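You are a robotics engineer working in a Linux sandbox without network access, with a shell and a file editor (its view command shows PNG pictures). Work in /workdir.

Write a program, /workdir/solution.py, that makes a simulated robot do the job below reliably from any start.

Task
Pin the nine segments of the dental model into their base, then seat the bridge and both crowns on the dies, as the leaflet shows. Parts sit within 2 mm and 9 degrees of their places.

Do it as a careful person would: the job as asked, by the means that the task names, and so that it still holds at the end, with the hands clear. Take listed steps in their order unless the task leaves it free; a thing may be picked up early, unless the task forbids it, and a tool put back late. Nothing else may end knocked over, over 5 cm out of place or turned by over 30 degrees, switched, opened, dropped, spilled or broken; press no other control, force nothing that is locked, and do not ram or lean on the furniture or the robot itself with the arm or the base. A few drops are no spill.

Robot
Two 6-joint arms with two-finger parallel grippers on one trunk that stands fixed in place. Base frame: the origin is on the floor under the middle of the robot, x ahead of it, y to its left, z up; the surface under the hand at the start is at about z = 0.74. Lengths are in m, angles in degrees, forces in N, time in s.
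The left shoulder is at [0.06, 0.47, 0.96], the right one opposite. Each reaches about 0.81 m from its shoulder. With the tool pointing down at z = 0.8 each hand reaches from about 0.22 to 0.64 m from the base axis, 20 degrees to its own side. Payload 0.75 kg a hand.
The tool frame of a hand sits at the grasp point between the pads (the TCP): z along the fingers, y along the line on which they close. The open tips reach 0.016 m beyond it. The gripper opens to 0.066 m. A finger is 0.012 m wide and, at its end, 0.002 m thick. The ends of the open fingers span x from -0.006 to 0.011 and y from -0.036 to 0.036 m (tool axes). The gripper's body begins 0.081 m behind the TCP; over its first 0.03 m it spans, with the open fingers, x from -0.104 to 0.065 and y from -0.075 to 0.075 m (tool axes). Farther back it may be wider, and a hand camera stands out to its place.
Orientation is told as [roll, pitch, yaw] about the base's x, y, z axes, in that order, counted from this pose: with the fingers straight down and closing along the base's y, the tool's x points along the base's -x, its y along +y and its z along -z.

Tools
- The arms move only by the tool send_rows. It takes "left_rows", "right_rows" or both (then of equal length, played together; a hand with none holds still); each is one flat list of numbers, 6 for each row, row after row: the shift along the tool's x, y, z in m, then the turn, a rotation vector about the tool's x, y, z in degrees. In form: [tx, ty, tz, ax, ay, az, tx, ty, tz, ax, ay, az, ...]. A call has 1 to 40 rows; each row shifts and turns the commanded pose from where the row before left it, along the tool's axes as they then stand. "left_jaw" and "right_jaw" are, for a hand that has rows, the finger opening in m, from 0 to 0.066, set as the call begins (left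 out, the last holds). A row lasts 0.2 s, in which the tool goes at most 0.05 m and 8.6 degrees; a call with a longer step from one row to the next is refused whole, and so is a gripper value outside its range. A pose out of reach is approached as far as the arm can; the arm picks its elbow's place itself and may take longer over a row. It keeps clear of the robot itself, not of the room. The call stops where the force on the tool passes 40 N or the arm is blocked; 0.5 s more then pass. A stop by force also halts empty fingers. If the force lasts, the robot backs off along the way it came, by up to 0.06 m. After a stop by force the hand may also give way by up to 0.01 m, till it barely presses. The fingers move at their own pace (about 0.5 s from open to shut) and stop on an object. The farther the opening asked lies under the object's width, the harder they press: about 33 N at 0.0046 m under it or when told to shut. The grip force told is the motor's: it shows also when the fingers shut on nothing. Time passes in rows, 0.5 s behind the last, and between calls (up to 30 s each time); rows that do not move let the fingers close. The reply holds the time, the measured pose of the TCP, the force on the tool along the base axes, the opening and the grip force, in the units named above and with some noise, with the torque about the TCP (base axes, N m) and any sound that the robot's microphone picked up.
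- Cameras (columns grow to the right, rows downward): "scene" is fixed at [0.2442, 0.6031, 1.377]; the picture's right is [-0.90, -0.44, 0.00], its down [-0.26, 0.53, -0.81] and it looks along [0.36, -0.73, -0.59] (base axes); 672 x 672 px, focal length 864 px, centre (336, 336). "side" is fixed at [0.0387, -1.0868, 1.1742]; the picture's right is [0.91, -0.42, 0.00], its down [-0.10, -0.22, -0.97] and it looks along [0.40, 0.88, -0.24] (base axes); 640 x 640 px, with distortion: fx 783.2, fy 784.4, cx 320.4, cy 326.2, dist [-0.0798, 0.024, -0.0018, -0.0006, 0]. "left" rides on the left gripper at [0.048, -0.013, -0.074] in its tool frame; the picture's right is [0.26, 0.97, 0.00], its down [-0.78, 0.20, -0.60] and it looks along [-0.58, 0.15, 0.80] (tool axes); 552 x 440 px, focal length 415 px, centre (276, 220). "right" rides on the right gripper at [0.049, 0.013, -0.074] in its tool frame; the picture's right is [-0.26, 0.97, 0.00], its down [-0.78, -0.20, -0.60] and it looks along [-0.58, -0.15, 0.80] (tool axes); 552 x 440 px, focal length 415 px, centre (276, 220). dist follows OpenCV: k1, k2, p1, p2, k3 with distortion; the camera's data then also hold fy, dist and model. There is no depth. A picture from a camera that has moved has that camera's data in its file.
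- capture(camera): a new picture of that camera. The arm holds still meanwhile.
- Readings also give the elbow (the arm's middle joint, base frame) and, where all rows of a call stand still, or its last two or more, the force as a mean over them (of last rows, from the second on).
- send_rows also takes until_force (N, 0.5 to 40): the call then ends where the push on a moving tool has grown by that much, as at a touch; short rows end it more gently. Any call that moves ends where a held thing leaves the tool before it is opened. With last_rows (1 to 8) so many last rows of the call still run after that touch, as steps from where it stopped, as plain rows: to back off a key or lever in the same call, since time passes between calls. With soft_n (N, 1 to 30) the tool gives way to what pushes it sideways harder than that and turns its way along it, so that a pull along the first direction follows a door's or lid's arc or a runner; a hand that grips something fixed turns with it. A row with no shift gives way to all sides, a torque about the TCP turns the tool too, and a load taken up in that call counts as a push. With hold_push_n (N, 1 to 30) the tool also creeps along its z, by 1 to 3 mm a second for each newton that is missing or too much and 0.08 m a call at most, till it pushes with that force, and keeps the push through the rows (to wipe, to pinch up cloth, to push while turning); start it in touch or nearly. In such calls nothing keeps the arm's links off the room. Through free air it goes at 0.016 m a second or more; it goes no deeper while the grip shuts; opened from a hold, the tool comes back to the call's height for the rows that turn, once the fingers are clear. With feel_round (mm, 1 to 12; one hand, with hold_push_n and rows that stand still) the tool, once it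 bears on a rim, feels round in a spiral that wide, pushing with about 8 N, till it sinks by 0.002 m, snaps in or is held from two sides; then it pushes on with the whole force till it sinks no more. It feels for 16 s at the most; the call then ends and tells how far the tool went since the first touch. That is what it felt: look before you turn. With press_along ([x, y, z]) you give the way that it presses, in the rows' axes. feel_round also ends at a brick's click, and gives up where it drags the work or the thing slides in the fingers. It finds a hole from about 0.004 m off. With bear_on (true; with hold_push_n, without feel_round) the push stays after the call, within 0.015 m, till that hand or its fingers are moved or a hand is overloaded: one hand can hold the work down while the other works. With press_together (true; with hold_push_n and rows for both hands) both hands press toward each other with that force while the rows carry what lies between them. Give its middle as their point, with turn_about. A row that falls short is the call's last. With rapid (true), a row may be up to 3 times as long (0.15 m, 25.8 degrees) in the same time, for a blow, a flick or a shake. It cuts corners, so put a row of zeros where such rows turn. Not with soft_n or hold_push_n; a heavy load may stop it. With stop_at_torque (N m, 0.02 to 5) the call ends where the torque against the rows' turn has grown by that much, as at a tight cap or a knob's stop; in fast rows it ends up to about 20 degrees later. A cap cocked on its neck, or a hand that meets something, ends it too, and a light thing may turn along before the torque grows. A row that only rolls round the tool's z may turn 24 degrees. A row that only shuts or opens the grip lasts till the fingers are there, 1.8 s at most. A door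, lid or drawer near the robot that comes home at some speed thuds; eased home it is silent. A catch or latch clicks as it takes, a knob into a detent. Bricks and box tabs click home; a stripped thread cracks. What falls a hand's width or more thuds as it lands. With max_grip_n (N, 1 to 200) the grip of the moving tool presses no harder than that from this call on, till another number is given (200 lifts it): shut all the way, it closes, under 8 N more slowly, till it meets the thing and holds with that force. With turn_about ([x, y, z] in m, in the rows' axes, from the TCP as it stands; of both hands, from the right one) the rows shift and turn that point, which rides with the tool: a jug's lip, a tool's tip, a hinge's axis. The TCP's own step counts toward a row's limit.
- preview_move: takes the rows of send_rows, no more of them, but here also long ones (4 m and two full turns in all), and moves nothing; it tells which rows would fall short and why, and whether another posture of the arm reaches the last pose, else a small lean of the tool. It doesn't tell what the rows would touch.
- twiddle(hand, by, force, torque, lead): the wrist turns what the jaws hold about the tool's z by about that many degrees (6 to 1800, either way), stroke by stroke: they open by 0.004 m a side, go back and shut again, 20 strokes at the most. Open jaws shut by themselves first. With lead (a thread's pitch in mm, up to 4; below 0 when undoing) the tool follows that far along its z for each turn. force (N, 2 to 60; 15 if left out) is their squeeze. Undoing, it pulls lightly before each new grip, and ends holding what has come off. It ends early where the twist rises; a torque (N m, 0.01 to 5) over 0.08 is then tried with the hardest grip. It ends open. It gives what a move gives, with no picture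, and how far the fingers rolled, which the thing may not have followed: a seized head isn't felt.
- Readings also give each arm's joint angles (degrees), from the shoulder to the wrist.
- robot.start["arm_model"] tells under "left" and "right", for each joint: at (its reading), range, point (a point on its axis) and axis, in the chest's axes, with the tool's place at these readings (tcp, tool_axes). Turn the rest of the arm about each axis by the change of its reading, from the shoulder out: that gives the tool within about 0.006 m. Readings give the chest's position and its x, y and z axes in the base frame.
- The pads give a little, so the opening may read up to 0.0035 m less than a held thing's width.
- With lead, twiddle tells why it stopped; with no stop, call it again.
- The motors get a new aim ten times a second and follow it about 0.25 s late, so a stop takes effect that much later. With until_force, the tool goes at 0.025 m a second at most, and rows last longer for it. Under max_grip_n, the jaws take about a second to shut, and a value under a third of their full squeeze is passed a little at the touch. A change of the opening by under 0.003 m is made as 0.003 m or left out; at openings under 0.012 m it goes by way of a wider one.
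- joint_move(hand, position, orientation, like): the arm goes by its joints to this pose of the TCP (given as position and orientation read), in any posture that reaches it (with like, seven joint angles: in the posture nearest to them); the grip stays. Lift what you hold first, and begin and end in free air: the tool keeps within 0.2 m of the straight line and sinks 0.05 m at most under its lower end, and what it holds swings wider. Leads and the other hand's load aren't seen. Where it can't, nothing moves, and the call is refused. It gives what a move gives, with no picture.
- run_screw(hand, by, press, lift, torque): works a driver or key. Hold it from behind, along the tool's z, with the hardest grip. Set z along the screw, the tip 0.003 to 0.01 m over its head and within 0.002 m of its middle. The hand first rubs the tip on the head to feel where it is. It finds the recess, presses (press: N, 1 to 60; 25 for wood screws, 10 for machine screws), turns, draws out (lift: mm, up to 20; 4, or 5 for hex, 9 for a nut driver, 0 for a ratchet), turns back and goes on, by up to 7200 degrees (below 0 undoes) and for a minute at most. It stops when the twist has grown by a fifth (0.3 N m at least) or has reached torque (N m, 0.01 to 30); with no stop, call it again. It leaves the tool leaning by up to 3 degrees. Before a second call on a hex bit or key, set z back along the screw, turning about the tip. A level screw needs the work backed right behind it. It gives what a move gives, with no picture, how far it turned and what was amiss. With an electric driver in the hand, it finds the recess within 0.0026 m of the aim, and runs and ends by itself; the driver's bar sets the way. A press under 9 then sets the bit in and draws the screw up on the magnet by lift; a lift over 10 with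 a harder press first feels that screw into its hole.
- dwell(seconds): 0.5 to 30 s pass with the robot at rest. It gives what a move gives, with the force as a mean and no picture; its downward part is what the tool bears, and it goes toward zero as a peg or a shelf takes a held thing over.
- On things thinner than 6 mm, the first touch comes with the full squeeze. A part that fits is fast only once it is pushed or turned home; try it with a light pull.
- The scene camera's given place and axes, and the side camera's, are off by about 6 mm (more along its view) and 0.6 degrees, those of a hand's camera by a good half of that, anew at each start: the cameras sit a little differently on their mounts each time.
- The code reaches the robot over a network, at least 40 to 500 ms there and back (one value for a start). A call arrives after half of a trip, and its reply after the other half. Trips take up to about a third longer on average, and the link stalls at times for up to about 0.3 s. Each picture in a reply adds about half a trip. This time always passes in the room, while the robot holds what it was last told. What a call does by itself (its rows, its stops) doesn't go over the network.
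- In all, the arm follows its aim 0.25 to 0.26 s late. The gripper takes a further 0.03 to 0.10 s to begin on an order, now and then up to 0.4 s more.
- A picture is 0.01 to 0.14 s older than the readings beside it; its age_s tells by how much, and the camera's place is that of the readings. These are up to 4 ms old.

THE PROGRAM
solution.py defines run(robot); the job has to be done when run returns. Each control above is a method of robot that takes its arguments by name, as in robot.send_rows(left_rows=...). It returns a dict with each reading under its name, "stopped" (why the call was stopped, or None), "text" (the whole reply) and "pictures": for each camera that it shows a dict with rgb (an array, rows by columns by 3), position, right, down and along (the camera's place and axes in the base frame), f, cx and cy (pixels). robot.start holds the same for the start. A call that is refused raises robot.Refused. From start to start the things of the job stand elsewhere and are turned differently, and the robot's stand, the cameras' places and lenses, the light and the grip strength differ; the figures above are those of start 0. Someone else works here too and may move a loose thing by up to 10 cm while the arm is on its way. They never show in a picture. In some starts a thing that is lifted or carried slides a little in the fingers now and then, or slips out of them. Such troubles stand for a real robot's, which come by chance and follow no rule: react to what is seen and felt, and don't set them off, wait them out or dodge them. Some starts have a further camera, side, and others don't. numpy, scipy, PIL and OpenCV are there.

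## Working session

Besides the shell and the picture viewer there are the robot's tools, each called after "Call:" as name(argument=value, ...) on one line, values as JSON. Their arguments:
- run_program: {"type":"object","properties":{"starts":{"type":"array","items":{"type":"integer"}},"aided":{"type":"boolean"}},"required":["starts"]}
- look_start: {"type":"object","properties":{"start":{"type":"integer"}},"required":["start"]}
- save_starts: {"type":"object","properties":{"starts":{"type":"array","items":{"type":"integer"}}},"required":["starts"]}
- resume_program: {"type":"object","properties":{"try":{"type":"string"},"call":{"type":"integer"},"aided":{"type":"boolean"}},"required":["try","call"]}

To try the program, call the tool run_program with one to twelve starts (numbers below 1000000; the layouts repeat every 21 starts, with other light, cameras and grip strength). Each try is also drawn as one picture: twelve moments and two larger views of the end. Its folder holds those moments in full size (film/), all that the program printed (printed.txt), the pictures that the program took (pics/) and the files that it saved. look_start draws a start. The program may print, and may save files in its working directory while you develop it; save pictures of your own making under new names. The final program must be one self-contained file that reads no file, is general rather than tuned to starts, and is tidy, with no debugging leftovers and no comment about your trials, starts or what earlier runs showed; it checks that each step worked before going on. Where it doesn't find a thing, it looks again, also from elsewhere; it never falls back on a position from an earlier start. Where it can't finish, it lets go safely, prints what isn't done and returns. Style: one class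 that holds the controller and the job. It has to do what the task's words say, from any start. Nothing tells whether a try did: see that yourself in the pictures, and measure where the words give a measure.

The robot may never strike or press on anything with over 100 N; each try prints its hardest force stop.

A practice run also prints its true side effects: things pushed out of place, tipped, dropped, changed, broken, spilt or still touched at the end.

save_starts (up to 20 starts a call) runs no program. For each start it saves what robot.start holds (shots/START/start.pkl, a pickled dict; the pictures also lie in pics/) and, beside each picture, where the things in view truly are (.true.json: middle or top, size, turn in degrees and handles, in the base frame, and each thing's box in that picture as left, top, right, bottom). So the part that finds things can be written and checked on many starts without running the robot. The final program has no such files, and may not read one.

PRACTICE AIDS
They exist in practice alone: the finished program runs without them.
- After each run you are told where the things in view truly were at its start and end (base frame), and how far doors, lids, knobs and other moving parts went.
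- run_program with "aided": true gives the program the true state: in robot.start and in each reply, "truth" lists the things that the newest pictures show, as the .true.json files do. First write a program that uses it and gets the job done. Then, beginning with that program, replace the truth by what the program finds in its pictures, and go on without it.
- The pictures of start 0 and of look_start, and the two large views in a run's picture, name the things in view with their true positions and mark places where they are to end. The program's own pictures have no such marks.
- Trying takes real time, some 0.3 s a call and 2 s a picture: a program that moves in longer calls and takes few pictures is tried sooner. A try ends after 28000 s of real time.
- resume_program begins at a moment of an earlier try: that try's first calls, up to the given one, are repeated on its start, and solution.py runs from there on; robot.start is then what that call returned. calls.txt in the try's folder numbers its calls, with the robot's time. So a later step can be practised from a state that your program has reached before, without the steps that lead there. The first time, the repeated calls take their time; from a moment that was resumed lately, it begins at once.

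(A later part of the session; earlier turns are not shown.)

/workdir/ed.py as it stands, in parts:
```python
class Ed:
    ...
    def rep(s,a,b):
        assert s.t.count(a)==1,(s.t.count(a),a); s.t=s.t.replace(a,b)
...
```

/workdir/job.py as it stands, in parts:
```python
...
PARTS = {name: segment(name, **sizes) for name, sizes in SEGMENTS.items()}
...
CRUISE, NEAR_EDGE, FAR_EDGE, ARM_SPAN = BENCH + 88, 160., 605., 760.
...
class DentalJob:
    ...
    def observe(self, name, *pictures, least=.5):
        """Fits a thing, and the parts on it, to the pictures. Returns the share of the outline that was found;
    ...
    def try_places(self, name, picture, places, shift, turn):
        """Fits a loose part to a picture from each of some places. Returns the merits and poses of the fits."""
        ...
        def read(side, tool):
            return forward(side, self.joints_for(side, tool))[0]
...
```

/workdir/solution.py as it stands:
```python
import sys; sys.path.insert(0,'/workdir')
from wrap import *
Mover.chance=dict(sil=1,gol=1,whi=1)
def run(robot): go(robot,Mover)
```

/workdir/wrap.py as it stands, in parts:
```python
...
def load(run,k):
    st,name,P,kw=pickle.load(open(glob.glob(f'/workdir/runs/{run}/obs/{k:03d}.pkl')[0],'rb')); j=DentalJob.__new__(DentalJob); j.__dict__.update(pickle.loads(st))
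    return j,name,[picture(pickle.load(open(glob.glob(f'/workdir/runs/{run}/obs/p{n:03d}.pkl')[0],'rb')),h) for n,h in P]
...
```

```bash
cd /workdir && sed -n 1000,1440p job.py
```

```text
        if joints is None:
            raise Trouble(f'a pose is out of the {hand} arm\'s reach')
        return joints - self.offsets[hand]

    def lead(self, hand, goal, ways):
        """The command that holds the joints at a goal against their weight, and against friction along the ways."""
        command = goal + trail_terms(hand, goal, ways) @ self.trail[hand]
        command[2] = max(command[2], np.radians(14))
        return command

    def learn_trail(self, hand, start, ways):
        """Notes how far the joints that slid stayed behind their command."""
        joints, doubt, commanded = self.joints[hand], self.trail_doubt[hand], solve_arm(hand, self.command[hand])
        if commanded is None:
            return
        rows = trail_terms(hand, joints, ways)
        surprise = commanded - joints - rows @ self.trail[hand]
        slid = (np.abs(ways) == 1) & ((ways * (joints - start) > np.radians(.15)) | (ways * surprise > 0))
        tool, twists, _ = forward(hand, joints)
        scatter = np.linalg.solve(adjoint(inverse(tool)) @ twists, spread(.45, .2) ** .5)[slid]
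        rows, noise = rows[slid], scatter @ scatter.T + np.radians(.025) ** 2 * np.eye(slid.sum())
        gain = doubt @ rows.T @ np.linalg.inv(rows @ doubt @ rows.T + noise)
        self.trail[hand] += gain @ surprise[slid]
        doubt -= gain @ rows @ doubt

    def order(self, control, **arguments):
        """Calls one of the robot's controls and takes in its reply."""
        try:
            self.note(control(**arguments))
        except self.robot.Refused as refusal:
            raise Trouble(f'a move was refused ({refusal})') from None
        if self.reply['stopped']:
            self.command = {hand: forward(hand, self.joints[hand])[0] for hand in SIDE}
            raise Trouble(f'a move was stopped ({self.reply["stopped"]})')

    def set_jaws(self, hand, opening, rows=3, **options):
        self.order(self.robot.send_rows, **{hand + '_rows': [0.] * 6 * rows, hand + '_jaw': opening / 1e3}, **options)

    def shut(self, hand, force):
        """Shuts the jaws, or changes their squeeze. The plaster is brittle: it stands only one firm grip."""
        self.set_jaws(hand, 0, rows=8, max_grip_n=force)

    def command_joints(self, hand, joints):
        """Sets an arm's command: by the joints, which is the more exact, or by rows where the hands are to meet."""
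        tool, before = forward(hand, joints)[0], self.command[hand]
        position = (tool[:3, 3] / 1e3).round(4).tolist()
        orientation = Rotation.from_matrix(tool[:3, :3] @ DOWN).as_euler('xyz', degrees=True).round(1).tolist()
        tool = self.command[hand] = tool_from(position, orientation)
        if min(np.linalg.norm((each - self.command[OTHER[hand]])[:3, 3]) for each in (before, tool)) > MEETING:
            self.order(self.robot.joint_move, hand=hand, position=position, orientation=orientation,
                       like=np.insert(np.degrees(joints), 2, 0).tolist())
            return
        way, rows = gap(before, tool), []
        count = int(max(np.linalg.norm(way[:3]) / 12, np.degrees(np.linalg.norm(way[3:])) / 4)) + 2
        for start, end in zip(range(count), range(1, count + 1)):
            rows += list(gap(step(way * start / count), step(way * end / count)) * np.repeat([1e-3, np.degrees(1)], 3))
        self.order(self.robot.send_rows, **{hand + '_rows': rows})

    def swing(self, hand, tool):
        """A move by the joints through free air."""
        goal = self.joints_for(hand, tool)
        self.leaning[hand] = np.sign(goal - self.joints[hand])
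        self.command_joints(hand, self.lead(hand, goal, self.leaning[hand]))

    def move(self, hand, tool, learn=False):
        """A short straight move. Where the shoulder has to turn back, the joints first take up their slack, so that
        all set off together."""
        start, goal = self.joints[hand], self.joints_for(hand, tool)
        ways = np.clip((goal - start) / DECISIVE * 8, -1, 1)
        if ways[1] * self.leaning[hand][1] < -.5:
            self.command_joints(hand, self.lead(hand, start, ways * [.5, .75, .2, 0, 0, 0]))
        self.command_joints(hand, self.lead(hand, goal, ways))
        self.leaning[hand] = ways
        if learn:
            if np.linalg.norm(put(self.world(hand), NIB) - put(tool, NIB)) > 9:
                raise Trouble(f'the {hand} hand is held up')
            self.learn_trail(hand, start, ways)

    def turn_joints(self, hand, turns):
        """Turns some joints a little. The others get a command amid their friction, where its scatter is not felt."""
        self.leaning[hand] = np.where(turns, np.sign(turns), -.2 * self.leaning[hand])
        self.command_joints(hand, self.lead(hand, self.joints[hand] + turns, self.leaning[hand]))

    def rates(self, hand, point):
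        """How a point of the hand moves and turns with each joint."""
        return adjoint(at(*-point)) @ forward(hand, self.joints[hand] + self.offsets[hand])[1]

    def way_up(self, hand, tool, pivot, rise):
        """The tool's twist for a rise of the pivot, with just so much of a turn about it that no joint rests on
        the way: a resting joint sticks, and would keep its error."""
        turns = np.radians(.4) * np.array(list(product(range(-6, 7), repeat=3)))
        ways, joints = np.c_[np.tile(rise, (len(turns), 1)), turns] @ adjoint(at(*pivot)).T, self.joints_for(hand, tool)
        changes = ways @ np.linalg.inv(forward(hand, joints)[1]).T
        stretch = np.maximum(np.degrees(joints + changes)[:, 1] - 65, 0)
        merits = np.abs(changes / DECISIVE).min(1).clip(max=1.3) - 10 * np.linalg.norm(turns, axis=1) - stretch / 4
        return adjoint(inverse(tool)) @ ways[merits.argmax()]

    def stroke(self, hand, tool, way):
        """Goes up the way and down it to a pose. Like strokes trail alike, so each teaches the next."""
        self.move(hand, tool @ step(way), learn=np.linalg.norm(gap(self.world(hand), tool)[:3]) < 5)
        self.move(hand, tool, learn=True)
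        return np.linalg.norm(put(self.world(hand), NIB) - put(tool, NIB))

    def lift(self, hand, height):
        start = self.world(hand)
        for rise in (12, height):
            self.move(hand, within_reach(hand, raised(start, rise), 4))

    def apart(self, hand, tools, other_tool):
        """The least room between the hands, truly and by their readings, which the robot's own guard goes by."""
        def read(side, tool):
            return forward(side, self.joints_for(side, tool))[0]
        room = np.inf
        for mine, other in ((tools, other_tool), ([read(hand, tool) for tool in tools], read(OTHER[hand], other_tool))):
            body = [piece for tool in mine for piece in whole_hand(tool, 30)]
            room = min(room, clearance(body, cloud(whole_hand(other, 66), 6)))
        return room

    def route(self, hand, tool):
        """Stops on a way to a pose that leads over the top of everything on the bench."""
        def high(place):
            return within_reach(hand, raised(place, max(0., CRUISE - self.lowest(hand, place))), 12)

        def off_trunk(place):
            x, y, _ = cloud(whole_hand(place, 66), 4).T
            return at(max(0., NEAR_EDGE + 45 - x[np.abs(y) < 260].min(initial=np.inf)), 0, 0) @ place
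        start = self.world(hand)
        first, last = (self.joints_for(hand, high(place)) + self.offsets[hand] for place in (start, tool))
        count = int(np.degrees(np.abs(last - first) * [1, 1, 1, 1, 1, .5]).max() / 22) + 1
        stops = [high(forward(hand, joints)[0] @ self.local[hand]) for joints in np.linspace(first, last, count + 1)]
        stops[1:-1] = map(off_trunk, stops[1:-1])
        rising, sinking = stops[0][2, 3] > start[2, 3] + 8, stops[-1][2, 3] > tool[2, 3] + 8
        return stops[:int(rising)] + stops[1:count + int(sinking)] + [tool]

    def travel(self, hand, tool, opening=None, meeting=False):
        """Goes to a pose and sets the jaws on the way. Unless the hands are to meet, the other makes way where it
        has to; tells whether it did."""
        stops, other = self.route(hand, tool), OTHER[hand]
        in_the_way = not meeting and clearance([piece for stop in stops for piece in whole_hand(stop, 66)],
                                               cloud(whole_hand(self.world(other), 66), 6)) < 18
        if in_the_way:
            for stop in self.route(other, self.lookout(other)):
                self.swing(other, stop)
        for stop in stops[:-1]:
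            self.swing(hand, stop)
        if opening is not None and abs(opening - self.opening(hand)) > 3:
            self.set_jaws(hand, opening)
        self.swing(hand, tool)
        self.order(self.robot.dwell, seconds=.5)
        return in_the_way

    def lowest(self, hand, tool):
        """How low a hand in a pose reaches, with what it holds."""
        held = [(raised(tool @ self.local[name], 6), SHAPES[name]) for name in self.held_by(hand)]
        return cloud(whole_hand(tool, 30) + held)[:, 2].min()

    # -------------------------------------------------------------------------------------------- planning

    def looking_at(self, hand, target, azimuth, tilt, distance, low=8.):
        """The tool pose that shows the target a little beyond the middle of the picture, clear of the fingers."""
        ahead = put(self.local[hand + ' camera'], rotation_of([np.radians(low), 0, 0]) @ (distance * UP))
        tools = [pose(aimed(azimuth, lean), target) @ at(*-ahead) for lean in range(tilt, 46, 3)]
        return next((tool for tool in tools if reach_left(hand, tool) > 25), tools[-1])

    def strain(self, hand, tools):
        """A cost that rises toward the ends of the arm's reach and the wrist's straight posture."""
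        cost = 0.
        for tool in tools:
            joints = solve_arm(hand, tool) if reach_left(hand, tool) > 3 else None
            if joints is None:
                return np.inf
            _, upper, bend, _, wrist, roll = np.degrees(joints - self.offsets[hand])
            if upper > 67 or not 18 < bend < 133 or wrist > 117 or abs(roll) > 160:
                return np.inf
            cost = max(cost, 60 / reach_left(hand, tool) + max(0., 25 - wrist) / 4 + max(0., upper - 63) / 3
                       + max(0., bend - 122) / 4)
        return cost

    def reaching(self, hand, grip, *places):
        """The strain of holding a part in each of some places, and over them."""
        return self.strain(hand, [raised(place @ grip.tool, height) for place in places for height in (0, 40)])

    def choices(self, name, hand, rest, *sources):
        """(cost, grip) of a hand's grips on a part in a rest, for its seat and for the sources, best first."""
        seat, options = self.world('base') @ PARTS[name].seat, []
        for grip in grips(name, rest):
            cost = grip.cost + steepness(grip)
            if cost < HOPELESS:
                options.append((cost + self.reaching(hand, grip, seat, *sources) + self.whim(), grip))
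        return sorted(options, key=lambda option: option[0])

    def whim(self):
        """After mishaps chance has a say in all plans, so that the same is not tried again and again."""
        return min(self.mishaps, 3) * self.random.random()

    def crowding(self, name, grip, points):
        """A cost for the room that a grip lacks at the part's seat."""
        tool = self.world('base') @ PARTS[name].seat @ grip.tool
        if put(grip.tool, FINGERTIP)[:, 2].min() < .5 or overlap([(tool, PALM)], points, 6) > 0:
            return np.inf
        height, depth = release_height(tool, grip.width, points), PARTS[name].depth
        return (6 * max(height - 1, 0) + 150 * max(height - .66 * depth, 0)) / depth

    def open_width(self, name, grip):
        return loosened(grip.width) if self.parent[name] == 'base' else min(grip.width + 15, 66)

    def has_room(self, tool, opening, points):
        return overlap(fingers(tool, opening), points, .5) < 0 and overlap([(tool, PALM)], points, 6) < 0

    def plan_grip(self, name, source=None):
        """The best hand and grip for both taking and setting a part; the cost is infinite if there is none."""
        source, points = self.world(name) if source is None else source, self.obstacles(name)
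        best = SimpleNamespace(cost=np.inf, hand=PARTS[name].hand, grip=None)
        for hand in [PARTS[name].hand] if self.parent[name] == PARTS[name].support else SIDE:
            for cost, grip in self.choices(name, hand, rest_of(name, source), source):
                if cost >= best.cost:
                    break
                cost += self.crowding(name, grip, points)
                if cost < best.cost and self.has_room(source @ grip.tool, self.open_width(name, grip), points):
                    best = SimpleNamespace(cost=cost, hand=hand, grip=grip)
        return best

    def setters(self, name, hand, rest, points, count):
        """(cost, grip) of a hand's best grips for setting a part that it takes from a rest."""
        options = []
        for cost, grip in self.choices(name, hand, rest):
            if cost > HOPELESS or sum(price < cost + 1 for price, _ in options) >= count:
                break
            options.append((cost + self.crowding(name, grip, points), grip))
        return sorted(options, key=lambda option: option[0])[:count]

    def takers(self, name, hand, points):
        """The ways in which a hand could take a part from the other and set it. Crowns are too small for that."""
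        return [] if PARTS[name].dies else self.setters(name, hand, None, points, 80)[::4]

    def prospects(self, name, points):
        """For each rest of a part (cost, hand, grip) of the best ways to get it from there into its seat."""
        found = [[] for _ in rests(name)]
        for hand in SIDE:
            takers = self.takers(name, OTHER[hand], points)
            for options, rest in zip(found, (rest_of(name, place) for place in rests(name))):
                firmest = sorted(grips(name, rest), key=lambda grip: grip.cost)[:60:3]
                passes = [(grip.cost + taker_for(grip, takers)[0] + PASSING, grip) for grip in firmest]
                options += [(cost, hand, grip) for cost, grip in self.setters(name, hand, rest, points, 6) + passes
                            if cost < HOPELESS]
        return found

    def plan_lay(self, name, holds):
        """Picks one of some (hand, grip) pairs, and a tool pose at which to let a part go on a free spot of the bench,
        so that it comes to lie the best way for being taken again."""
        shape, points = SHAPES[name], self.obstacles(name)
        yards = [yard for yard in box(range(270, 451, 30), range(-420, 421, 60), [BENCH])
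                 if np.linalg.norm((points - yard)[:, :2], axis=1).min() > 70]
        onward, best = self.prospects(name, points), SimpleNamespace(cost=np.inf)
        for _ in range(6000):
            hand, grip = holds[self.random.integers(len(holds))]
            tool = pose(aimed(self.random.uniform(0, 360), self.random.uniform(-40, 75)))
            place = tool @ inverse(grip.tool)
            heights = [cloud(bodies)[:, 2].min() for bodies in (
                [(place, shape)], fingers(raised(tool, 1), grip.width + 14), [(raised(tool, -6), PALM)])]
            spot = yards[self.random.integers(len(yards))] - [*put(place, shape.middle)[:2], min(heights) - 2]
            tool, place = at(*spot) @ tool, at(*spot) @ place
            number, rest, sureness = settle(name, place)
            cost = grip.cost + (heights[0] - min(heights)) / 3 + 5 * (1 - sureness) + self.reaching(hand, grip, place)
            if cost < best.cost:
                # A rest from which the seat can't be reached is still the better the more upright it is.
                cost += min([HOPELESS + 10 * (1 - rest[2, 2])]
                            + [price + self.reaching(side, each, rest) for price, side, each in onward[number]])
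            if cost < best.cost and self.has_room(tool, grip.width + 14, points):
                best = SimpleNamespace(cost=cost, hand=hand, grip=grip, tool=tool, rest=rest)
        if best.cost == np.inf:
            raise Trouble(f'there is no place to lay the {name} down')
        return best

    def plan_pick(self, name):
        """The hand and grip with which to take a loose part: to set it, else to pass it to the other hand, else to
        lay it down in a better way."""
        source, points, best = self.world(name), self.obstacles(name), self.plan_grip(name)
        if best.cost < AWKWARD:
            return best
        holds = [(grip.cost + self.reaching(hand, grip, source) + self.whim(), hand, grip)
                 for hand, grip in product(SIDE, grips(name, rest_of(name, source)))]
        holds = [(cost, hand, grip) for cost, hand, grip in sorted(holds, key=lambda hold: hold[0])
                 if cost < HOPELESS and self.has_room(source @ grip.tool, self.open_width(name, grip), points)][:100]
        takers = {hand: self.takers(name, OTHER[hand], points) for hand in SIDE}
        for cost, hand, grip in holds:
            cost += taker_for(grip, takers[hand])[0] + PASSING
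            if cost < best.cost:
                best = SimpleNamespace(cost=cost, hand=hand, grip=grip)
        if best.cost < HOPELESS:
            return best
        if not holds:
            raise Trouble(f'there is no way to hold the {name}')
        return self.plan_lay(name, [(hand, grip) for cost, hand, grip in holds if cost < holds[0][0] + 4])

    def plan_meeting(self, name, tools):
        """A place in the air for a part at which each hand, from its own side, can have its pose on it."""
        points, options = self.obstacles(name), []
        for rotation in Rotation.random(6000, self.random).as_matrix():
            place = pose(rotation, self.random.uniform((340, -90, 900), (480, 90, 990)))
            wrists = {hand: put(place @ tool, -WRIST * UP) for hand, tool in tools.items()}
            if wrists['left'][1] - wrists['right'][1] > 170:
                options.append((sum(self.strain(hand, [place @ tool, place @ at(0, 0, 30) @ tool @ at(0, 0, -80)])
                                    for hand, tool in tools.items()) - rotation[2, 2], place))
        for cost, place in sorted(options, key=lambda option: option[0]):
            behind = [place @ tool @ at(0, 0, -60) for tool in tools.values()]
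            if cost < np.inf and all(self.has_room(tool, 40, points) for tool in behind):
                return place
        raise Trouble(f'there is no place at which to pass the {name} over')

    def plan_turn(self, name):
        """A place for a support, a little turned and shifted, at which its parts are best in reach, and a grip
        across the support that brings it there."""
        hand, shape, start = SUPPORTS[name].hand, SHAPES[name], self.world(name)
        parts = [part for part in PARTS if self.parent[part] == name]
        others = self.things(without=[name, *parts])

        def room(place):
            points = put(place, shape.points[::3])
            return np.minimum([clearance(others, points), FAR_EDGE - points[:, 0].max()], 15)
        options = []
        for turn, (x, y) in product((-20, -10, 0, 10, 20), product((-22, 0, 22), repeat=2)):
            place = at(x, y, 0) @ start @ at(0, 0, 0, turn)
            if np.all(room(place) >= room(start)):
                costs = [self.choices(part, hand, None, place @ self.local[part])[0][0] for part in parts]
                options.append((sum(costs) + abs(turn) / 50 + np.hypot(x, y) / 100, place))
        points = cloud(others, 3)
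        handles = [at(0, 0, BENCH + 3 - start[2, 3]) @ pose(aimed(azimuth, tilt)) @ at(*-NIB)
                   for azimuth, tilt in product((0, 180), (15, 25, 35))]
        for cost, place in sorted(options, key=lambda option: option[0]):
            strains = [self.reaching(hand, SimpleNamespace(tool=handle), start, place)
                       if all(overlap(whole_hand(each @ handle, 66), points, 2) < 0 for each in (start, place))
                       else np.inf for handle in handles]
            if cost + min(strains) < np.inf:
                return place, handles[np.argmin(strains)]
        self.turned.add(name)
        raise Trouble(f'there is no better place for the {name}')

    def plan_view(self, hand, name, place, tilts, other_eye=None, other_tool=None):
        """A pose from which a hand has a clear view of a part in a place: from another side than the other eye, and
        past the other hand at its work."""
        shape, points = SHAPES[name], self.obstacles(name)[::3]
        target, marks = put(place, shape.middle), put(place, shape.points[shape.points[:, 2] >= 0][::25])
        work = [] if other_tool is None else [raised(other_tool, height) for height in (0, 25, 45)]
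        screens = self.things(without=[name]) + (whole_hand(other_tool, 8) if work else []) + [(place, shape)]
        other_sight = np.zeros(3) if other_eye is None else unit(other_eye - target)
        options = []
        for turn, tilt, distance in product(range(-45, 61, 15), tilts, (190, 230, 280, 340)):
            view = self.looking_at(hand, target, bearing(hand, target) - SIDE[hand] * turn, tilt, distance)
            eye = put(view, self.local[hand + ' camera'][:3, 3])
            cost = distance / 100 + self.strain(hand, [view]) / 4 + 4 * (unit(eye - target) @ other_sight) ** 2
            options.append((cost + self.whim() / 3, view, eye))
        best = np.inf, None
        for cost, view, eye in sorted(options, key=lambda option: option[0]):
            if cost >= best[0]:
                break
            if overlap(whole_hand(view, 66), points, 18) < 0 and (not work or self.apart(OTHER[hand], work, view) > 28):
                cost += 4 * np.mean(cast(screens, eye, unit(marks - eye))[0][:, 0] != len(screens) - 1)
                best = min(best, (cost, view), key=lambda option: option[0])
        if best[1] is None:
            raise Trouble(f'there is no place from which to watch the {name}')
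        return best[1]

    # --------------------------------------------------------------------------------------------- the work

    def lookout(self, hand, number=0):
        """Poses high over a hand's side of the bench."""
        x, y, azimuth = LOOKOUTS[number]
        return self.looking_at(hand, np.array([x, -SIDE[hand] * y, BENCH]), -SIDE[hand] * azimuth, -5, 420, low=3)

    def find(self, name, hand=None, first=0):
        """Looks for a support from one lookout after another."""
        hand = hand or SUPPORTS[name].hand
        for number in np.roll(range(4), -first):
            self.travel(hand, self.lookout(hand, number), 66)
            if self.spot(name, self.capture(hand)):
                return
        raise Trouble(f'the {name} is not to be seen')

    def calibrate(self, hand):
        """Finds how a hand's camera sits, from the outline of the fingers."""
        for number, opening in enumerate((30, 44, 20, 36)):
            self.travel(hand, self.lookout(hand, number), opening)
            if self.best_fit(hand, [self.capture(hand)], lambda _: None, range(4), least=.82, enough=1):
                return
        raise Trouble(f'the {hand} camera does not show the fingers')

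    def prepare(self):
        """Calibrates the hand cameras on the fingers and the arms on the base, and finds all things."""
        for hand in SIDE:
            self.calibrate(hand)
        self.find('base', first=1)
        for hand in ('right', 'left'):
            for azimuth, tilt, distance in ((35, 5, 260), (70, 25, 170), (20, 22, 170)):
                view = self.looking_at(hand, self.world('base')[:3, 3], -SIDE[hand] * azimuth, tilt, distance)
                self.travel(hand, view, 66)
                self.observe('base', self.capture(hand))
            for name, support in SUPPORTS.items():
                if name != 'base' and support.hand == hand:
                    self.find(name)

    def sees(self, name):
        """Measures a part, and what it stands on, with the working hand's camera; tells whether it is there."""
        picture, parent = self.capture(self.hand), self.parent[name]
        return (self.follow(parent if parent in SUPPORTS else name, [picture]) > 0
                and self.shown([name], [picture]) > .7 * PARTS[name].least_share
                and not (parent == 'base' and any(self.stump_shows(die, picture) for die in PARTS[name].dies)))

    def look_at_part(self, name):
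        if not self.sees(name):
            raise Trouble(f'the {name} is not where it was')

    def stands_there(self, name):
        """Takes a near look at a standing part, if possible from where it will be taken; tells whether it is there."""
        if self.parent[name] != 'base':
            self.slacken(self.parent[name], 2.5)
        plan, target = self.plan_grip(name), put(self.world(name), 10 * UP)
        self.hand = plan.hand
        azimuths = [np.degrees(np.arctan2(*(self.world(name) @ plan.grip.tool)[1::-1, 2]))] if plan.grip else []
        azimuths.append(bearing(self.hand, target))
        tools = [self.looking_at(self.hand, target, azimuth, 12, 190) for azimuth in azimuths]
        self.travel(self.hand, next((tool for tool in tools if self.strain(self.hand, [tool]) < np.inf), tools[-1]), 60)
        return self.sees(name)

    def look_down(self, name, place, other_eye=None):
        """A picture of a part in a place from above; None where the working hand can't get one."""
        try:
            view = self.plan_view(self.hand, name, place, (-20, -5), other_eye)
        except Trouble:
            return None
        self.travel(self.hand, view, 66)
        return self.capture(self.hand)

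    def lies_there(self, name, spot, radius, last):
        """Looks at a spot from two sides and tells whether a part lies near it. Tries all its rests and yaws."""
        self.hand = min(SIDE, key=lambda side: np.linalg.norm(spot - shoulder(side)))
        self.assume_lying(name, at(*spot - 5 * UP) @ rests(name)[0], 30, 30)
        picture = self.look_down(name, self.world(name))
        if not picture:
            return False
        points, numbers = self.bench_map(spot[:2] - 80, spot[:2] + 80)
```

```bash
cd /workdir && sed -n 1440,1881p job.py
```

```text
        points, numbers = self.bench_map(spot[:2] - 80, spot[:2] + 80)
        odd = cv2.GaussianBlur(np.nan_to_num(self.oddness(name, picture, points, numbers)).clip(0), (0, 0), 3)
        distances = np.linalg.norm(points - spot, axis=2)
        spot = points.reshape(-1, 3)[np.argmax(odd * (distances < radius) - 1e-6 * distances)]
        is_round = len(PARTS[name].dies) == 1
        kinds = {round(rest[2, 2]): rest for rest in rests(name)}.values() if is_round else rests(name)
        places = [at(*spot - 5 * UP, yaw) @ rest for rest in kinds for yaw in range(0, 360, 24)]
        merits, places = self.try_places(name, picture, places, 4, 9)
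        if merits.max() < 0:
            return False
        if name not in self.lifted:
            # What someone has only pushed aside is likely to stand as it did.
            merits += [10 * (np.linalg.norm(gap(last, place)[3:]) < .3) for place in places]
        best = [i for i in np.argsort(-merits) if merits[i] >= np.sort(merits.reshape(-1, 15)[i // 15])[-2]]
        picture = self.look_down(name, places[best[0]], self.world(picture.camera)[:3, 3]) or picture
        more_merits, places = self.try_places(name, picture, places[best], 3, 3)
        place = places[np.argmax(merits[best] + more_merits)]
        if is_round:
            # A crown's outline is the same all round. Unless it stands as it did, it is taken the handiest way.
            turned = [place @ at(0, 0, 0, turn) for turn in range(0, 360, 30)]
            place = (pose(last[:3, :3], place[:3, 3]) if min(place[2, 2], last[2, 2]) > .9
                     else min(turned, key=lambda each: self.plan_grip(name, each).cost))
        self.assume_lying(name, place, 1.5, 2)
        return more_merits.max() > 0 and self.observe(name, picture, least=.3 if PARTS[name].dies else .6) > 0

    def near_spots(self, name):
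        """Looks all round its slot for a part that stands free, and may have been pushed aside."""
        part = PARTS[name]
        slot = self.world(part.support) @ part.slot
        points = self.bench_map(slot[:2, 3] - 108, slot[:2, 3] + 109)[0][::6, ::6].reshape(-1, 3)
        places = [pose(slot[:3, :3], point - 5 * UP) for point in points if np.linalg.norm(point - slot[:3, 3]) < 110]
        for turn in (-20, 40):
            azimuth = bearing(part.hand, slot[:3, 3]) + turn
            self.travel(part.hand, self.looking_at(part.hand, slot[:3, 3], azimuth, -11, 260, low=0), 66)
            merits, fits = self.try_places(name, self.capture(part.hand), places, 4, 4)
            yield put(fits[merits.argmax()], 5 * UP)

    def odd_spots(self, name):
        """Looks all over the bench for what may be a lost part. Pictures of parts on the leaflet show at other spots
        from each lookout, so most lookouts have to agree."""
        points, numbers = self.bench_map((NEAR_EDGE, -620), (740, 560))
        views = []
        for hand in SIDE:
            for number in (*range(1, len(LOOKOUTS)), 0):
                self.travel(hand, self.lookout(hand, number), 66)
                views.append(self.oddness(name, self.capture(hand), points, numbers))
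        count = np.isfinite(views).sum(0)
        distances = np.min([np.linalg.norm((points - shoulder(hand))[..., :2], axis=2) for hand in SIDE], 0)
        odd = np.take_along_axis(np.sort(views, 0), count[None] // 3, 0)[0]
        odd = np.pad(np.where((distances < ARM_SPAN) & (count > 1), odd, 0)[6:-6, 6:-6], 6)
        for _ in range(5):
            spot = points.reshape(-1, 3)[odd.argmax()]
            print('   odd', spot, odd.max())
            if odd.max() > .02:
                yield spot
            odd[np.linalg.norm(points - spot, axis=2) < 40] = 0

    def locate(self, name):
        """Finds a part and takes a near look at it: where it was last, in its slot, in its seat, or lying about."""
        part, last = PARTS[name], self.world(name)
        middle = put(last, part.shape.middle)
        if self.stands_there(name) if self.parent[name] else self.lies_there(name, middle, 50, last):
            return
        for support, place in ((part.support, part.slot), ('base', part.seat)):
            self.assume(name, support, place, IN_SLOT)
            if support != 'base':
                self.find(support)
            if self.stands_there(name):
                return
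        spots = chain(self.near_spots(name) if part.dies else (), self.odd_spots(name))
        if not any(self.lies_there(name, spot, 8 if part.dies else 30, last) for spot in spots):
            self.assume(name, part.support, part.slot, IN_SLOT)
            self.mishaps += 3
            raise Trouble(f'the {name} is nowhere to be seen')

    def turn_support(self, name):
        """Takes a support across its width and slides it to a handier place."""
        hand, start = SUPPORTS[name].hand, self.world(name)
        place, handle = self.plan_turn(name)
        self.travel(hand, raised(start @ handle, 45), 66)
        if not self.follow(name, [self.capture(hand)]):
            raise Trouble(f'the {name} is not where it was')
        start = self.world(name)
        for height in (20, 5, 0):
            self.move(hand, raised(start @ handle, height), learn=True)
        self.turn_joints(hand, np.zeros(6))
        self.shut(hand, FIRM)
        if abs(self.opening(hand) - SUPPORT_WIDTH) < 5:
            self.turned.add(name)
            self.assume(name, None, place, spread((4, 4, .5), (.1, .1, 3)))
            for share in (.25, .5, .75, 1):
                self.move(hand, start @ step(gap(start, place) * share) @ handle)
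        self.set_jaws(hand, 66)
        self.lift(hand, 45)

    def close_on(self, name, grip):
        """Brings the open fingers to a part and shuts them on it."""
        hand, opening, meeting = self.hand, self.open_width(name, grip), self.parent[name] in SIDE
        up = self.world(name)[:3, 2] if meeting else UP

        def over(height):
            return at(*height * up) @ self.world(name) @ grip.tool
        self.travel(hand, over(16), opening, meeting)
        self.look_at_part(name)
        way = self.way_up(hand, over(0), put(over(0), NIB), 7 * up)
        self.stroke(hand, over(4), way)
        self.look_at_part(name)
        extra, allowance = 0., np.zeros(3)
        for _ in range(7):
            for _ in range(5):
                if self.stroke(hand, at(*allowance) @ over(extra), way) < .75:
                    break
            self.turn_joints(hand, np.zeros(6))
            self.look_at_part(name)
            miss = put(self.world(hand), NIB) - put(over(extra), NIB)
            print('   grip miss', miss)
            if np.linalg.norm(miss) < 1.3 and abs(miss @ up) < .7 and abs(miss @ over(0)[:3, 1]) < .9:
                self.shut(hand, GENTLE)
                print('   width', self.opening(hand), grip.width, 0)
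                if EMPTY < self.opening(hand) < grip.width + .9:
                    return
                # Jaws that stay too wide have caught something under the hold.
                extra += .5 * (self.opening(hand) > EMPTY)
                self.set_jaws(hand, opening)
                self.slacken(name, 2)
            allowance = np.clip(allowance - .5 * miss, -1, 1)
        raise Trouble(f'the fingers get no hold on the {name}')

    def take(self, name):
        """Picks a part up that has just been looked at."""
        support = self.parent[name]
        plan = self.plan_grip(name) if support == PARTS[name].support else self.plan_pick(name)
        print('   cost', plan.cost)
        if plan.cost > AWKWARD and support == PARTS[name].support and support not in self.turned:
            self.turn_support(support)
            self.locate(name)
            plan = self.plan_grip(name)
        if plan.grip is None:
            plan = self.plan_pick(name)
        print('   plan', plan.hand, plan.cost, rest_of(name, self.world(name)), plan.grip.width, *[[np.degrees(np.arctan2(T[1, 2], T[0, 2])).round(), np.degrees(np.arccos(-T[2, 2]) * -np.sign(T[2, 0])).round()] for T in (self.world(name) @ plan.grip.tool, self.seat_of(name) @ plan.grip.tool)])
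        self.grasp(name, plan.hand, plan.grip)

    def grasp(self, name, hand, grip):
        """Shuts a hand on a part and lifts it off what carries it; if that is the other hand, it lets go."""
        self.hand, carrier, part = hand, self.parent[name], PARTS[name]
        self.close_on(name, grip)
        self.lifted.add(name)
        self.hand_over(name, hand)
        self.loosen(name, spread(.6, .3))
        self.slacken(name, 3)
        start = self.world(hand)
        if carrier in SIDE:
            self.set_jaws(carrier, self.opening(carrier) + 12)
            self.move(hand, self.world(name) @ at(0, 0, 25) @ inverse(self.local[name]))
            self.swing(carrier, self.world(carrier) @ at(0, 0, -80))
        else:
            self.lift(hand, 30)
        self.shut(hand, FIRM)
        picture = self.capture(hand)
        if carrier == part.support and part.pins and self.hangs_on(name, picture):
            for height in (10, 1):
                self.move(hand, raised(start, height))
            self.assume(name, carrier, part.slot, IN_SLOT)
            self.slacken(carrier, 10)
            raise Trouble(f'the {name} sticks in its stand')
        if self.opening(hand) < EMPTY or not self.follow(name, [picture]):
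            raise Trouble(f'the {name} is not in the hand')

    def pass_over(self, name, taker):
        """Holds a part out for the other hand to take."""
        hand, other = self.hand, OTHER[self.hand]
        place = self.plan_meeting(name, {hand: inverse(self.local[name]), other: taker.tool})
        print('   meet', place[:3, 3], [np.degrees(self.joints_for(h, place @ T)).round() for h, T in ((hand, inverse(self.local[name])), (other, taker.tool))])
        self.travel(other, place @ at(0, 0, 20) @ taker.tool @ at(0, 0, -80), self.open_width(name, taker))
        self.travel(hand, place @ inverse(self.local[name]) @ at(0, 0, -60))
        self.travel(hand, place @ inverse(self.local[name]), meeting=True)
        self.shut(hand, GENTLE)
        if not self.follow(name, [self.capture(other), self.capture(hand)]):
            raise Trouble(f'the {name} is not in the hand')
        self.grasp(name, other, taker)

    def grip_on(self, name):
        """The grip in which a part is held."""
        return SimpleNamespace(cost=0., tool=inverse(self.local[name]), width=self.opening(self.hand) + PAD_GIVE)

    def carry_on(self, name, stuck):
        """Does the best next thing with a held part: sets it, passes it to the other hand, or lays it down."""
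        grip, points, seat = self.grip_on(name), self.obstacles(name), self.seat_of(name)
        setting = steepness(grip) + self.reaching(self.hand, grip, seat) + self.crowding(name, grip, points)
        passing, taker = taker_for(grip, self.takers(name, OTHER[self.hand], points) if setting > AWKWARD else [])
        print('   carry', setting, passing)
        if stuck or min(setting, passing) > 1.5 * HOPELESS:
            self.lay_down(name)
        elif passing + PASSING < setting:
            self.pass_over(name, taker)
        else:
            self.set_down(name)

    def lay_down(self, name):
        """Lets a held part go just over the bench."""
        hand, plan = self.hand, self.plan_lay(name, [(self.hand, self.grip_on(name))])
        print('   lay', plan.cost, rest_of(name, plan.rest), put(plan.rest, SHAPES[name].middle), np.degrees(np.arccos(-plan.tool[2, 2]) * -np.sign(plan.tool[2, 0])))
        self.travel(hand, raised(plan.tool, 20))
        for height in (8, 0):
            self.move(hand, raised(plan.tool, height), learn=True)
        self.assume_lying(name, plan.rest, 10, 20)
        self.set_jaws(hand, plan.grip.width + 14)
        self.lift(hand, 45)

    def seat_of(self, name):
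        """Where a part is to end; crowns follow their dies, which have some play."""
        shifts = [put(self.world(die), stump(die)) - put(self.seat_of(die), stump(die)) for die in PARTS[name].dies]
        return at(*np.mean(shifts or [np.zeros(3)], 0)) @ self.world('base') @ PARTS[name].seat

    def look_at_seat(self, name, degrees):
        """Measures a part and the base with both cameras. Returns the part's twist from its seat."""
        pictures = [self.capture(hand) for hand in (self.hand, OTHER[self.hand])]
        self.slacken(name, degrees)
        for picture in pictures[::-1]:
            self.observe('base', picture)
        if not self.follow(name, pictures):
            raise Trouble(f'the {name} is not to be seen at its seat')
        twist = gap(self.seat_of(name), self.world(name))
        print('   at seat', twist[:3], np.degrees(twist[3:]))
        return twist

    def away(self, name):
        """The direction in which a part's seat is free."""
        return self.seat_of(name)[:3, 0] * PARTS[name].free_side

    def tool_over_seat(self, name, height, aside=0.):
        """The tool pose that holds a part over its seat, so far away from the segment before it."""
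        return at(*(height * UP + aside * self.away(name))) @ self.seat_of(name) @ inverse(self.local[name])

    def feet_errors(self, name):
        """How far a held part's pins or mouths are from the middles of what takes them."""
        part = PARTS[name]
        return put(self.world(name), part.feet) - put(raised(self.seat_of(name), part.depth), part.feet)

    def slant(self, name):
        """Where a held part goes for each mm that it sinks by the shoulder alone, and that joint's turn for it."""
        rate = self.rates(self.hand, put(self.world(name), PARTS[name].feet[0]))[:3, 1]
        return rate / -rate[2], -1 / rate[2]

    def aim(self, name, nudge):
        """Strokes down to just over the seat till the part would go in by the shoulder alone; tells if it would."""
        part, hand = PARTS[name], self.hand
        mouth = put(self.seat_of(name), part.feet.mean(0) + part.depth * UP)
        way = self.way_up(hand, self.tool_over_seat(name, part.depth), mouth, STROKE * (UP + DRIFT * self.away(name)))
        margin, looked = 4., False
        for count in range(24):
            slant = self.slant(name)[0]
            tool = self.tool_over_seat(name, part.depth - .5 + margin, .15 + .6 * margin)
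            error = self.stroke(hand, at(*(nudge - slant * (HOVER + .5))) @ tool, way)
            if not margin and (not looked or error > 2):
                self.look_at_seat(name, 2)
                self.order(self.robot.dwell, seconds=.5)
                looked = True
            errors = self.feet_errors(name)
            height = errors[0, 2]
            misses = np.linalg.norm((errors + slant * (height + .5) - nudge - .15 * self.away(name))[:, :2], axis=1)
            print('   aim', margin, (errors + slant * (height + .5) - nudge).ravel()[:2], misses, 'height %.1f' % height)
            if not margin and height < 3 and misses[0] < .4 + .01 * count and misses.max() < .6 + .01 * count:
                return True
            margin = min(error, 4) * (error > 1.5)
        return False

    def enter(self, name):
        """Lowers an aimed part by the shoulder alone, a path that is known exactly; tells whether it went in."""
        for _ in range(3):
            height = self.feet_errors(name)[0, 2]
            self.turn_joints(self.hand, np.eye(6)[1] * self.slant(name)[1] * (height + 2.5))
            now = self.feet_errors(name)[0, 2]
            print('   enter', self.feet_errors(name).ravel())
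            if now < -1.3 or height - now < .3 and now < .2:
                break
        self.look_at_seat(name, 2)
        return self.feet_errors(name)[0, 2] < -1

    def sink(self, name):
        """Lowers an entered part as far as the fingers have room; tells whether it is deep enough to be let go."""
        part, hand = PARTS[name], self.hand
        room = release_height(self.tool_over_seat(name, 0), self.opening(hand) + PAD_GIVE, cloud(self.things(), 2))
        lowest = np.clip(room, .3 * part.depth, .5 * part.depth)
        print('   room', room)
        for _ in range(3):
            twist = gap(self.seat_of(name), self.world(name))
            if twist[2] < lowest + 1:
                break
            held = put(self.world(hand), NIB)
            shift = put(self.tool_over_seat(name, lowest), NIB) - held
            rates = self.rates(hand, held)[:3, 1:3]
            self.turn_joints(hand, np.r_[0, np.linalg.lstsq(rates, shift, rcond=None)[0], 0, 0, 0])
            if twist[2] - self.look_at_seat(name, 2)[2] < .4:
                break
        twist = gap(self.seat_of(name), self.world(name))
        return twist[2] < .68 * part.depth and np.degrees(np.linalg.norm(twist[3:])) < 10

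    def watch(self, name, tool):
        """Brings the free hand to where it sees a part's seat past the other; tells whether that had to make way."""
        eye = put(tool, self.local[self.hand + ' camera'][:3, 3])
        view = self.plan_view(OTHER[self.hand], name, raised(self.seat_of(name), 2), (5, 18, 30), eye, tool)
        return self.travel(OTHER[self.hand], view, 66)

    def set_down(self, name):
        """Puts a held part into its seat and lets it go."""
        part, hand = PARTS[name], self.hand
        low, high = self.tool_over_seat(name, 2), self.tool_over_seat(name, part.depth + 22, 5)
        self.watch(name, low)
        for _ in range(3):
            if not (self.travel(hand, high) and self.watch(name, low)):
                break
        for attempt in range(8):
            self.look_at_seat(name, 3)
            nudge = .4 * (attempt > 1) * np.array([np.cos(2.4 * attempt), np.sin(2.4 * attempt), 0])
            if self.aim(name, nudge) and self.enter(name) and self.sink(name):
                break
            height = gap(self.seat_of(name), self.world(name))[2]
            if height < part.depth - 2:
                self.move(hand, raised(self.world(hand), part.depth + 2 - height))
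            self.move(hand, at(*(18 * UP + 4 * self.away(name))) @ self.world(hand))
        else:
            raise Trouble(f'the {name} does not go in')
        print('   free', gap(self.seat_of(name), self.world(name))[2])
        self.hand_over(name, 'base')
        self.set_jaws(hand, loosened(self.opening(hand) + PAD_GIVE))
        self.lift(hand, 30)
        self.set_jaws(hand, 40)

    def is_seated(self, name):
        """Has the watching hand look where a part that was let go over its seat has come to rest."""
        part, last = PARTS[name], self.local[name]
        pictures = [self.capture(OTHER[self.hand])]
        self.assume(name, 'base', part.seat, spread(3, 5))
        self.observe('base', *pictures)
        guesses = [(part.seat, spread((.4, .4, .6), 1.5)), (last, spread((1, 1, 3), 4 * part.give)),
                   (last, spread(3, 12 * part.give))]
        limits = dict(least=.25, enough=.6, handicap=.25) if part.dies else dict(handicap=.07)
        if (not self.best_fit(name, pictures, lambda guess: self.assume(name, 'base', *guess), guesses, **limits)
                or any(self.stump_shows(die, *pictures) for die in part.dies)):
            raise Trouble(f'the {name} is not to be seen at its seat')
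        twist = gap(self.seat_of(name), self.world(name))
        print('   SEATED', name, twist[:3], np.degrees(twist[3:]))
        return np.linalg.norm([*twist[:2], max(twist[2], 0)]) < 1.6 and np.degrees(np.linalg.norm(twist[3:])) < 7.5

    def press(self, name):
        """Pushes a part that stands proud home with the shut fingers."""
        hand, corners = self.hand, PARTS[name].shape.points
        top = corners[corners[:, 2] > corners[:, 2].max() - 1.5]
        top = top[np.linalg.norm(top - top.mean(0), axis=1).argmin()] if np.ptp(top[:, 0]) > 12 else top.mean(0)
        touch, home = (pose(aimed(bearing(hand, place[:3, 3]), 35), put(place, top)) @ at(*-NIB)
                       for place in (self.world(name), self.seat_of(name)))
        self.watch(name, home)
        self.travel(hand, raised(touch, 15), 0)
        for tool in (raised(touch, 9), raised(touch, 4), raised(home, -2)):
            self.move(hand, tool)
        self.lift(hand, 35)
        self.set_jaws(hand, 40)

    def gets_home(self, name):
        """Tells whether a part at its seat is home, if need be after a push."""
        if self.is_seated(name):
            return True
        if np.hypot(*gap(self.seat_of(name), self.world(name))[:2]) > 2.5:
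            return False
        self.press(name)
        return self.is_seated(name)

    def recover(self, name):
        """Gets the hands clear after a step that did not work, and finds out whether one still holds the part."""
        part, holder = PARTS[name], self.parent[name]
        if holder in SIDE and self.opening(holder) < EMPTY:
            self.assume(name, part.support, part.slot, IN_SLOT)
        meeting = np.linalg.norm((self.world('left') - self.world('right'))[:3, 3]) < MEETING
        for hand in sorted(SIDE, key=self.held_by) if meeting else [self.hand]:
            if not self.held_by(hand):
                self.set_jaws(hand, min(loosened(self.opening(hand) + PAD_GIVE), 66))
            if meeting:
                self.swing(hand, self.world(hand) @ at(0, 0, -45))
            elif self.lowest(hand, self.world(hand)) < CRUISE - 5:
                self.lift(hand, 30)
        if self.parent[name] in SIDE:
            self.hand, held = holder, self.local[name]
            turned = [at(*NIB) @ step(np.radians([0, 0, 0, 0, turn, 0])) @ at(*-NIB) @ held
                      for turn in (0, -20, 20, -40, 40, -60, 60)]
            self.best_fit(name, [self.capture(holder)], lambda place: self.assume(name, holder, place, spread(2, 8)),
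                          turned, least=part.least_share, handicap=.03)

    def fit(self, name):
        """Brings a part into its seat, going on from wherever a step that did not work has left it."""
        self.mishaps, upsets = 0, 0
        for _ in range(16):
            try:
                if upsets:
                    self.recover(name)
                if self.parent[name] not in SIDE:
                    self.locate(name)
                    if self.parent[name] == 'base':
                        self.watch(name, self.world(self.hand))
                        if self.gets_home(name):
                            return
                    upsets = 0
                    self.take(name)
                self.carry_on(name, stuck=upsets > 2)
                if self.parent[name] == 'base' and self.gets_home(name):
                    return
                upsets = 0
            except Trouble as trouble:
                print(f'Trying again: {trouble}.')
                self.mishaps, upsets = self.mishaps + 1, upsets + 1
                if self.mishaps > 8:
                    break
        raise Trouble(f'the {name} could not be fitted')

    def withdraw(self, hand):
        """Lays down what a hand still holds, and takes the hand clear."""
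        self.hand = hand
        for name in self.held_by(hand):
            if self.opening(hand) > EMPTY:
                self.lay_down(name)
        self.travel(hand, self.lookout(hand), 66)

    def run(self):
        try:
            self.prepare()
            for name in PARTS:
                self.fit(name)
                self.assume(name, 'base', PARTS[name].seat, IN_SEAT)
                self.done.add(name)
        except Trouble as trouble:
            print(f'Giving up: {trouble}.')
        for hand in SIDE:
            try:
                self.withdraw(hand)
            except Trouble as trouble:
                print(f'The {hand} hand is not clear: {trouble}.')
        missing = [name for name in PARTS if name not in self.done]
        print('Not done: ' + ', '.join(missing) + '.' if missing else 'All twelve parts are seated.')


def run(robot):
    DentalJob(robot).run()
```

```bash
cd /workdir && python3 - <<'E'
import json,glob,numpy as np
rows=[]
for f in sorted(glob.glob('shots/*/pics/*scene*.true.json'))[:25]:
    d=json.load(open(f))
    it=d if isinstance(d,list) else d.get('things',d)
    for t in (it if isinstance(it,list) else it.values()):
        if isinstance(t,dict) and 'leaflet' in str(t.get('name','')).lower():
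            print(f.split('/')[1], {k:v for k,v in t.items() if k not in('box','name')})
E
cat tmp/wrapper.py; cat ed.py
```

```text
12 {'centre': [0.792, -0.084, 0.873], 'size': [0.42, 0.193, 0.265], 'yaw': -103.0, 'tilt': 0, 'foot_top_z': [0.74, 1.005]}
13 {'centre': [0.725, 0.111, 0.873], 'size': [0.42, 0.193, 0.265], 'yaw': -94.0, 'tilt': 0, 'foot_top_z': [0.74, 1.005]}
14 {'centre': [0.768, 0.02, 0.873], 'size': [0.42, 0.193, 0.265], 'yaw': -86.0, 'tilt': 0, 'foot_top_z': [0.74, 1.005]}
19 {'centre': [0.75, 0.101, 0.873], 'size': [0.42, 0.193, 0.265], 'yaw': -74.0, 'tilt': 0, 'foot_top_z': [0.74, 1.005]}
2 {'centre': [0.71, 0.125, 0.873], 'size': [0.42, 0.193, 0.265], 'yaw': -91.0, 'tilt': 0, 'foot_top_z': [0.74, 1.005]}
22 {'centre': [0.773, -0.014, 0.873], 'size': [0.42, 0.193, 0.265], 'yaw': -87.0, 'tilt': 0, 'foot_top_z': [0.74, 1.005]}
23 {'centre': [0.71, 0.125, 0.873], 'size': [0.42, 0.193, 0.265], 'yaw': -91.0, 'tilt': 0, 'foot_top_z': [0.74, 1.005]}
import sys; sys.path.insert(0,'/workdir')
from wrap import *
def run(robot): go(robot)
class Ed:
    def __enter__(s): s.t=open('job.py').read(); return s
    def __exit__(s,e,*a):
        if e is None: open('job.py','w').write(s.t)
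    def rep(s,a,b):
        assert s.t.count(a)==1,(s.t.count(a),a); s.t=s.t.replace(a,b)
    def between(s,a,b,new):
        assert s.t.count(a)==1,(s.t.count(a),a); i=s.t.index(a); k=s.t.index(b,i+1); s.t=s.t[:i]+new+s.t[k:]
```

```bash
cd /workdir && python3 - <<'E'
from ed import Ed
with Ed() as e:
    e.rep("""        more_merits, places = self.try_places(name, picture, places[best], 3, 3)
        place = places[np.argmax(merits[best] + more_merits)]
""","""        more_merits, places = self.try_places(name, picture, places[best], 3, 3)
        merits = merits[best] + more_merits
        place = places[merits.argmax()]
""")
    e.rep("""        return more_merits.max() > 0 and self.observe(name, picture, least=.3 if PARTS[name].dies else .6) > 0
""","""        return merits.max() > 0 and self.observe(name, picture, least=.2 if PARTS[name].dies else .6) > 0
""")
    e.rep("""        odd = np.take_along_axis(np.sort(views, 0), count[None] // 3, 0)[0]
        odd = np.pad(np.where((distances < ARM_SPAN) & (count > 1), odd, 0)[6:-6, 6:-6], 6)
""","""        by_leaflet = (points[..., 0] > FAR_EDGE + 45) & (np.abs(points[..., 1]) < 350)
        odd = np.take_along_axis(np.sort(views, 0), count[None] // 3, 0)[0]
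        odd = np.pad(np.where((distances < ARM_SPAN) & (count > 1) & ~by_leaflet, odd, 0)[6:-6, 6:-6], 6)
""")
E
grep -v "^ *print('   " job.py > solution.py; awk 'length>120' solution.py; python3 -m pyflakes solution.py 2>/dev/null; python3 -c "import ast;ast.parse(open('solution.py').read())"; wc -l solution.py; cp job.py tmp/job_061.py
cat sm.py | head -50
```

```text
1869 solution.py
"""sm.py runs: one line per part"""
import sys,glob,re
ALL='-a' in sys.argv
for run in sys.argv[1:]:
  for d in sorted(glob.glob(f'runs/{run}*')):
    T=open(d+'/full.txt').read(); print(d[5:],*[l for l in T.split('== ')[0].split('\n') if 'FAIL' in l or '##' in l or '!!' in l or 'Giving' in l])
    short=[]
    for blk in T.split('== ')[1:]:
        L=blk.split('\n'); out=L[0].split()[0]+'@'+L[0].split()[2]; n=0
        for l in L[1:]:
            s=l.split()
            if not s: continue
            f=[float(x) for x in re.findall(r'-?\d+\.\d*(?:e-?\d+)?',l)]
            if s[0]=='width': out+=' w%.1f/%.1f'%tuple(f[:2])
            elif s[0]=='grip': out+=' g'
            elif s[0]=='aim': n+=1; last=f
            elif s[0]=='enter':
                if n: out+=' | a%d(%.1f,%.1f)'%(n,last[1],last[2]); n=0
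                out+=' e%.1f'%f[2]
            elif s[0]=='at': seat=f
            elif s[0]=='room': out+=' IN(%.1f,%.1f) r%.1f'%(seat[0],seat[1],f[0])
            elif s[0]=='free': out+=' rel%.1f'%f[0]
            elif s[0]=='SEATED': out+=' S[%.1f %.1f %.1f|%.0f %.0f %.0f]'%tuple(f[:6])
            elif s[0]=='!!' or s[0]=='##' or 'Trouble:' in l or s[0] in('Trying','Giving') or 'Error' in l: out+=' <'+l.strip()[:110]+'>'
        tries=out.count('|')-out.count('S['); odd='<' in out or tries>2 or out.count(' g')>3 or out.count(' w')!=1 or out.count('S[')!=1
        if odd or ALL: print('  ',out+(' a%d..'%n if n else ''))
        else: short.append('%s%d/%d'%(L[0][:2],out.count(' g'),tries))
    print('   ok:',*short)
```

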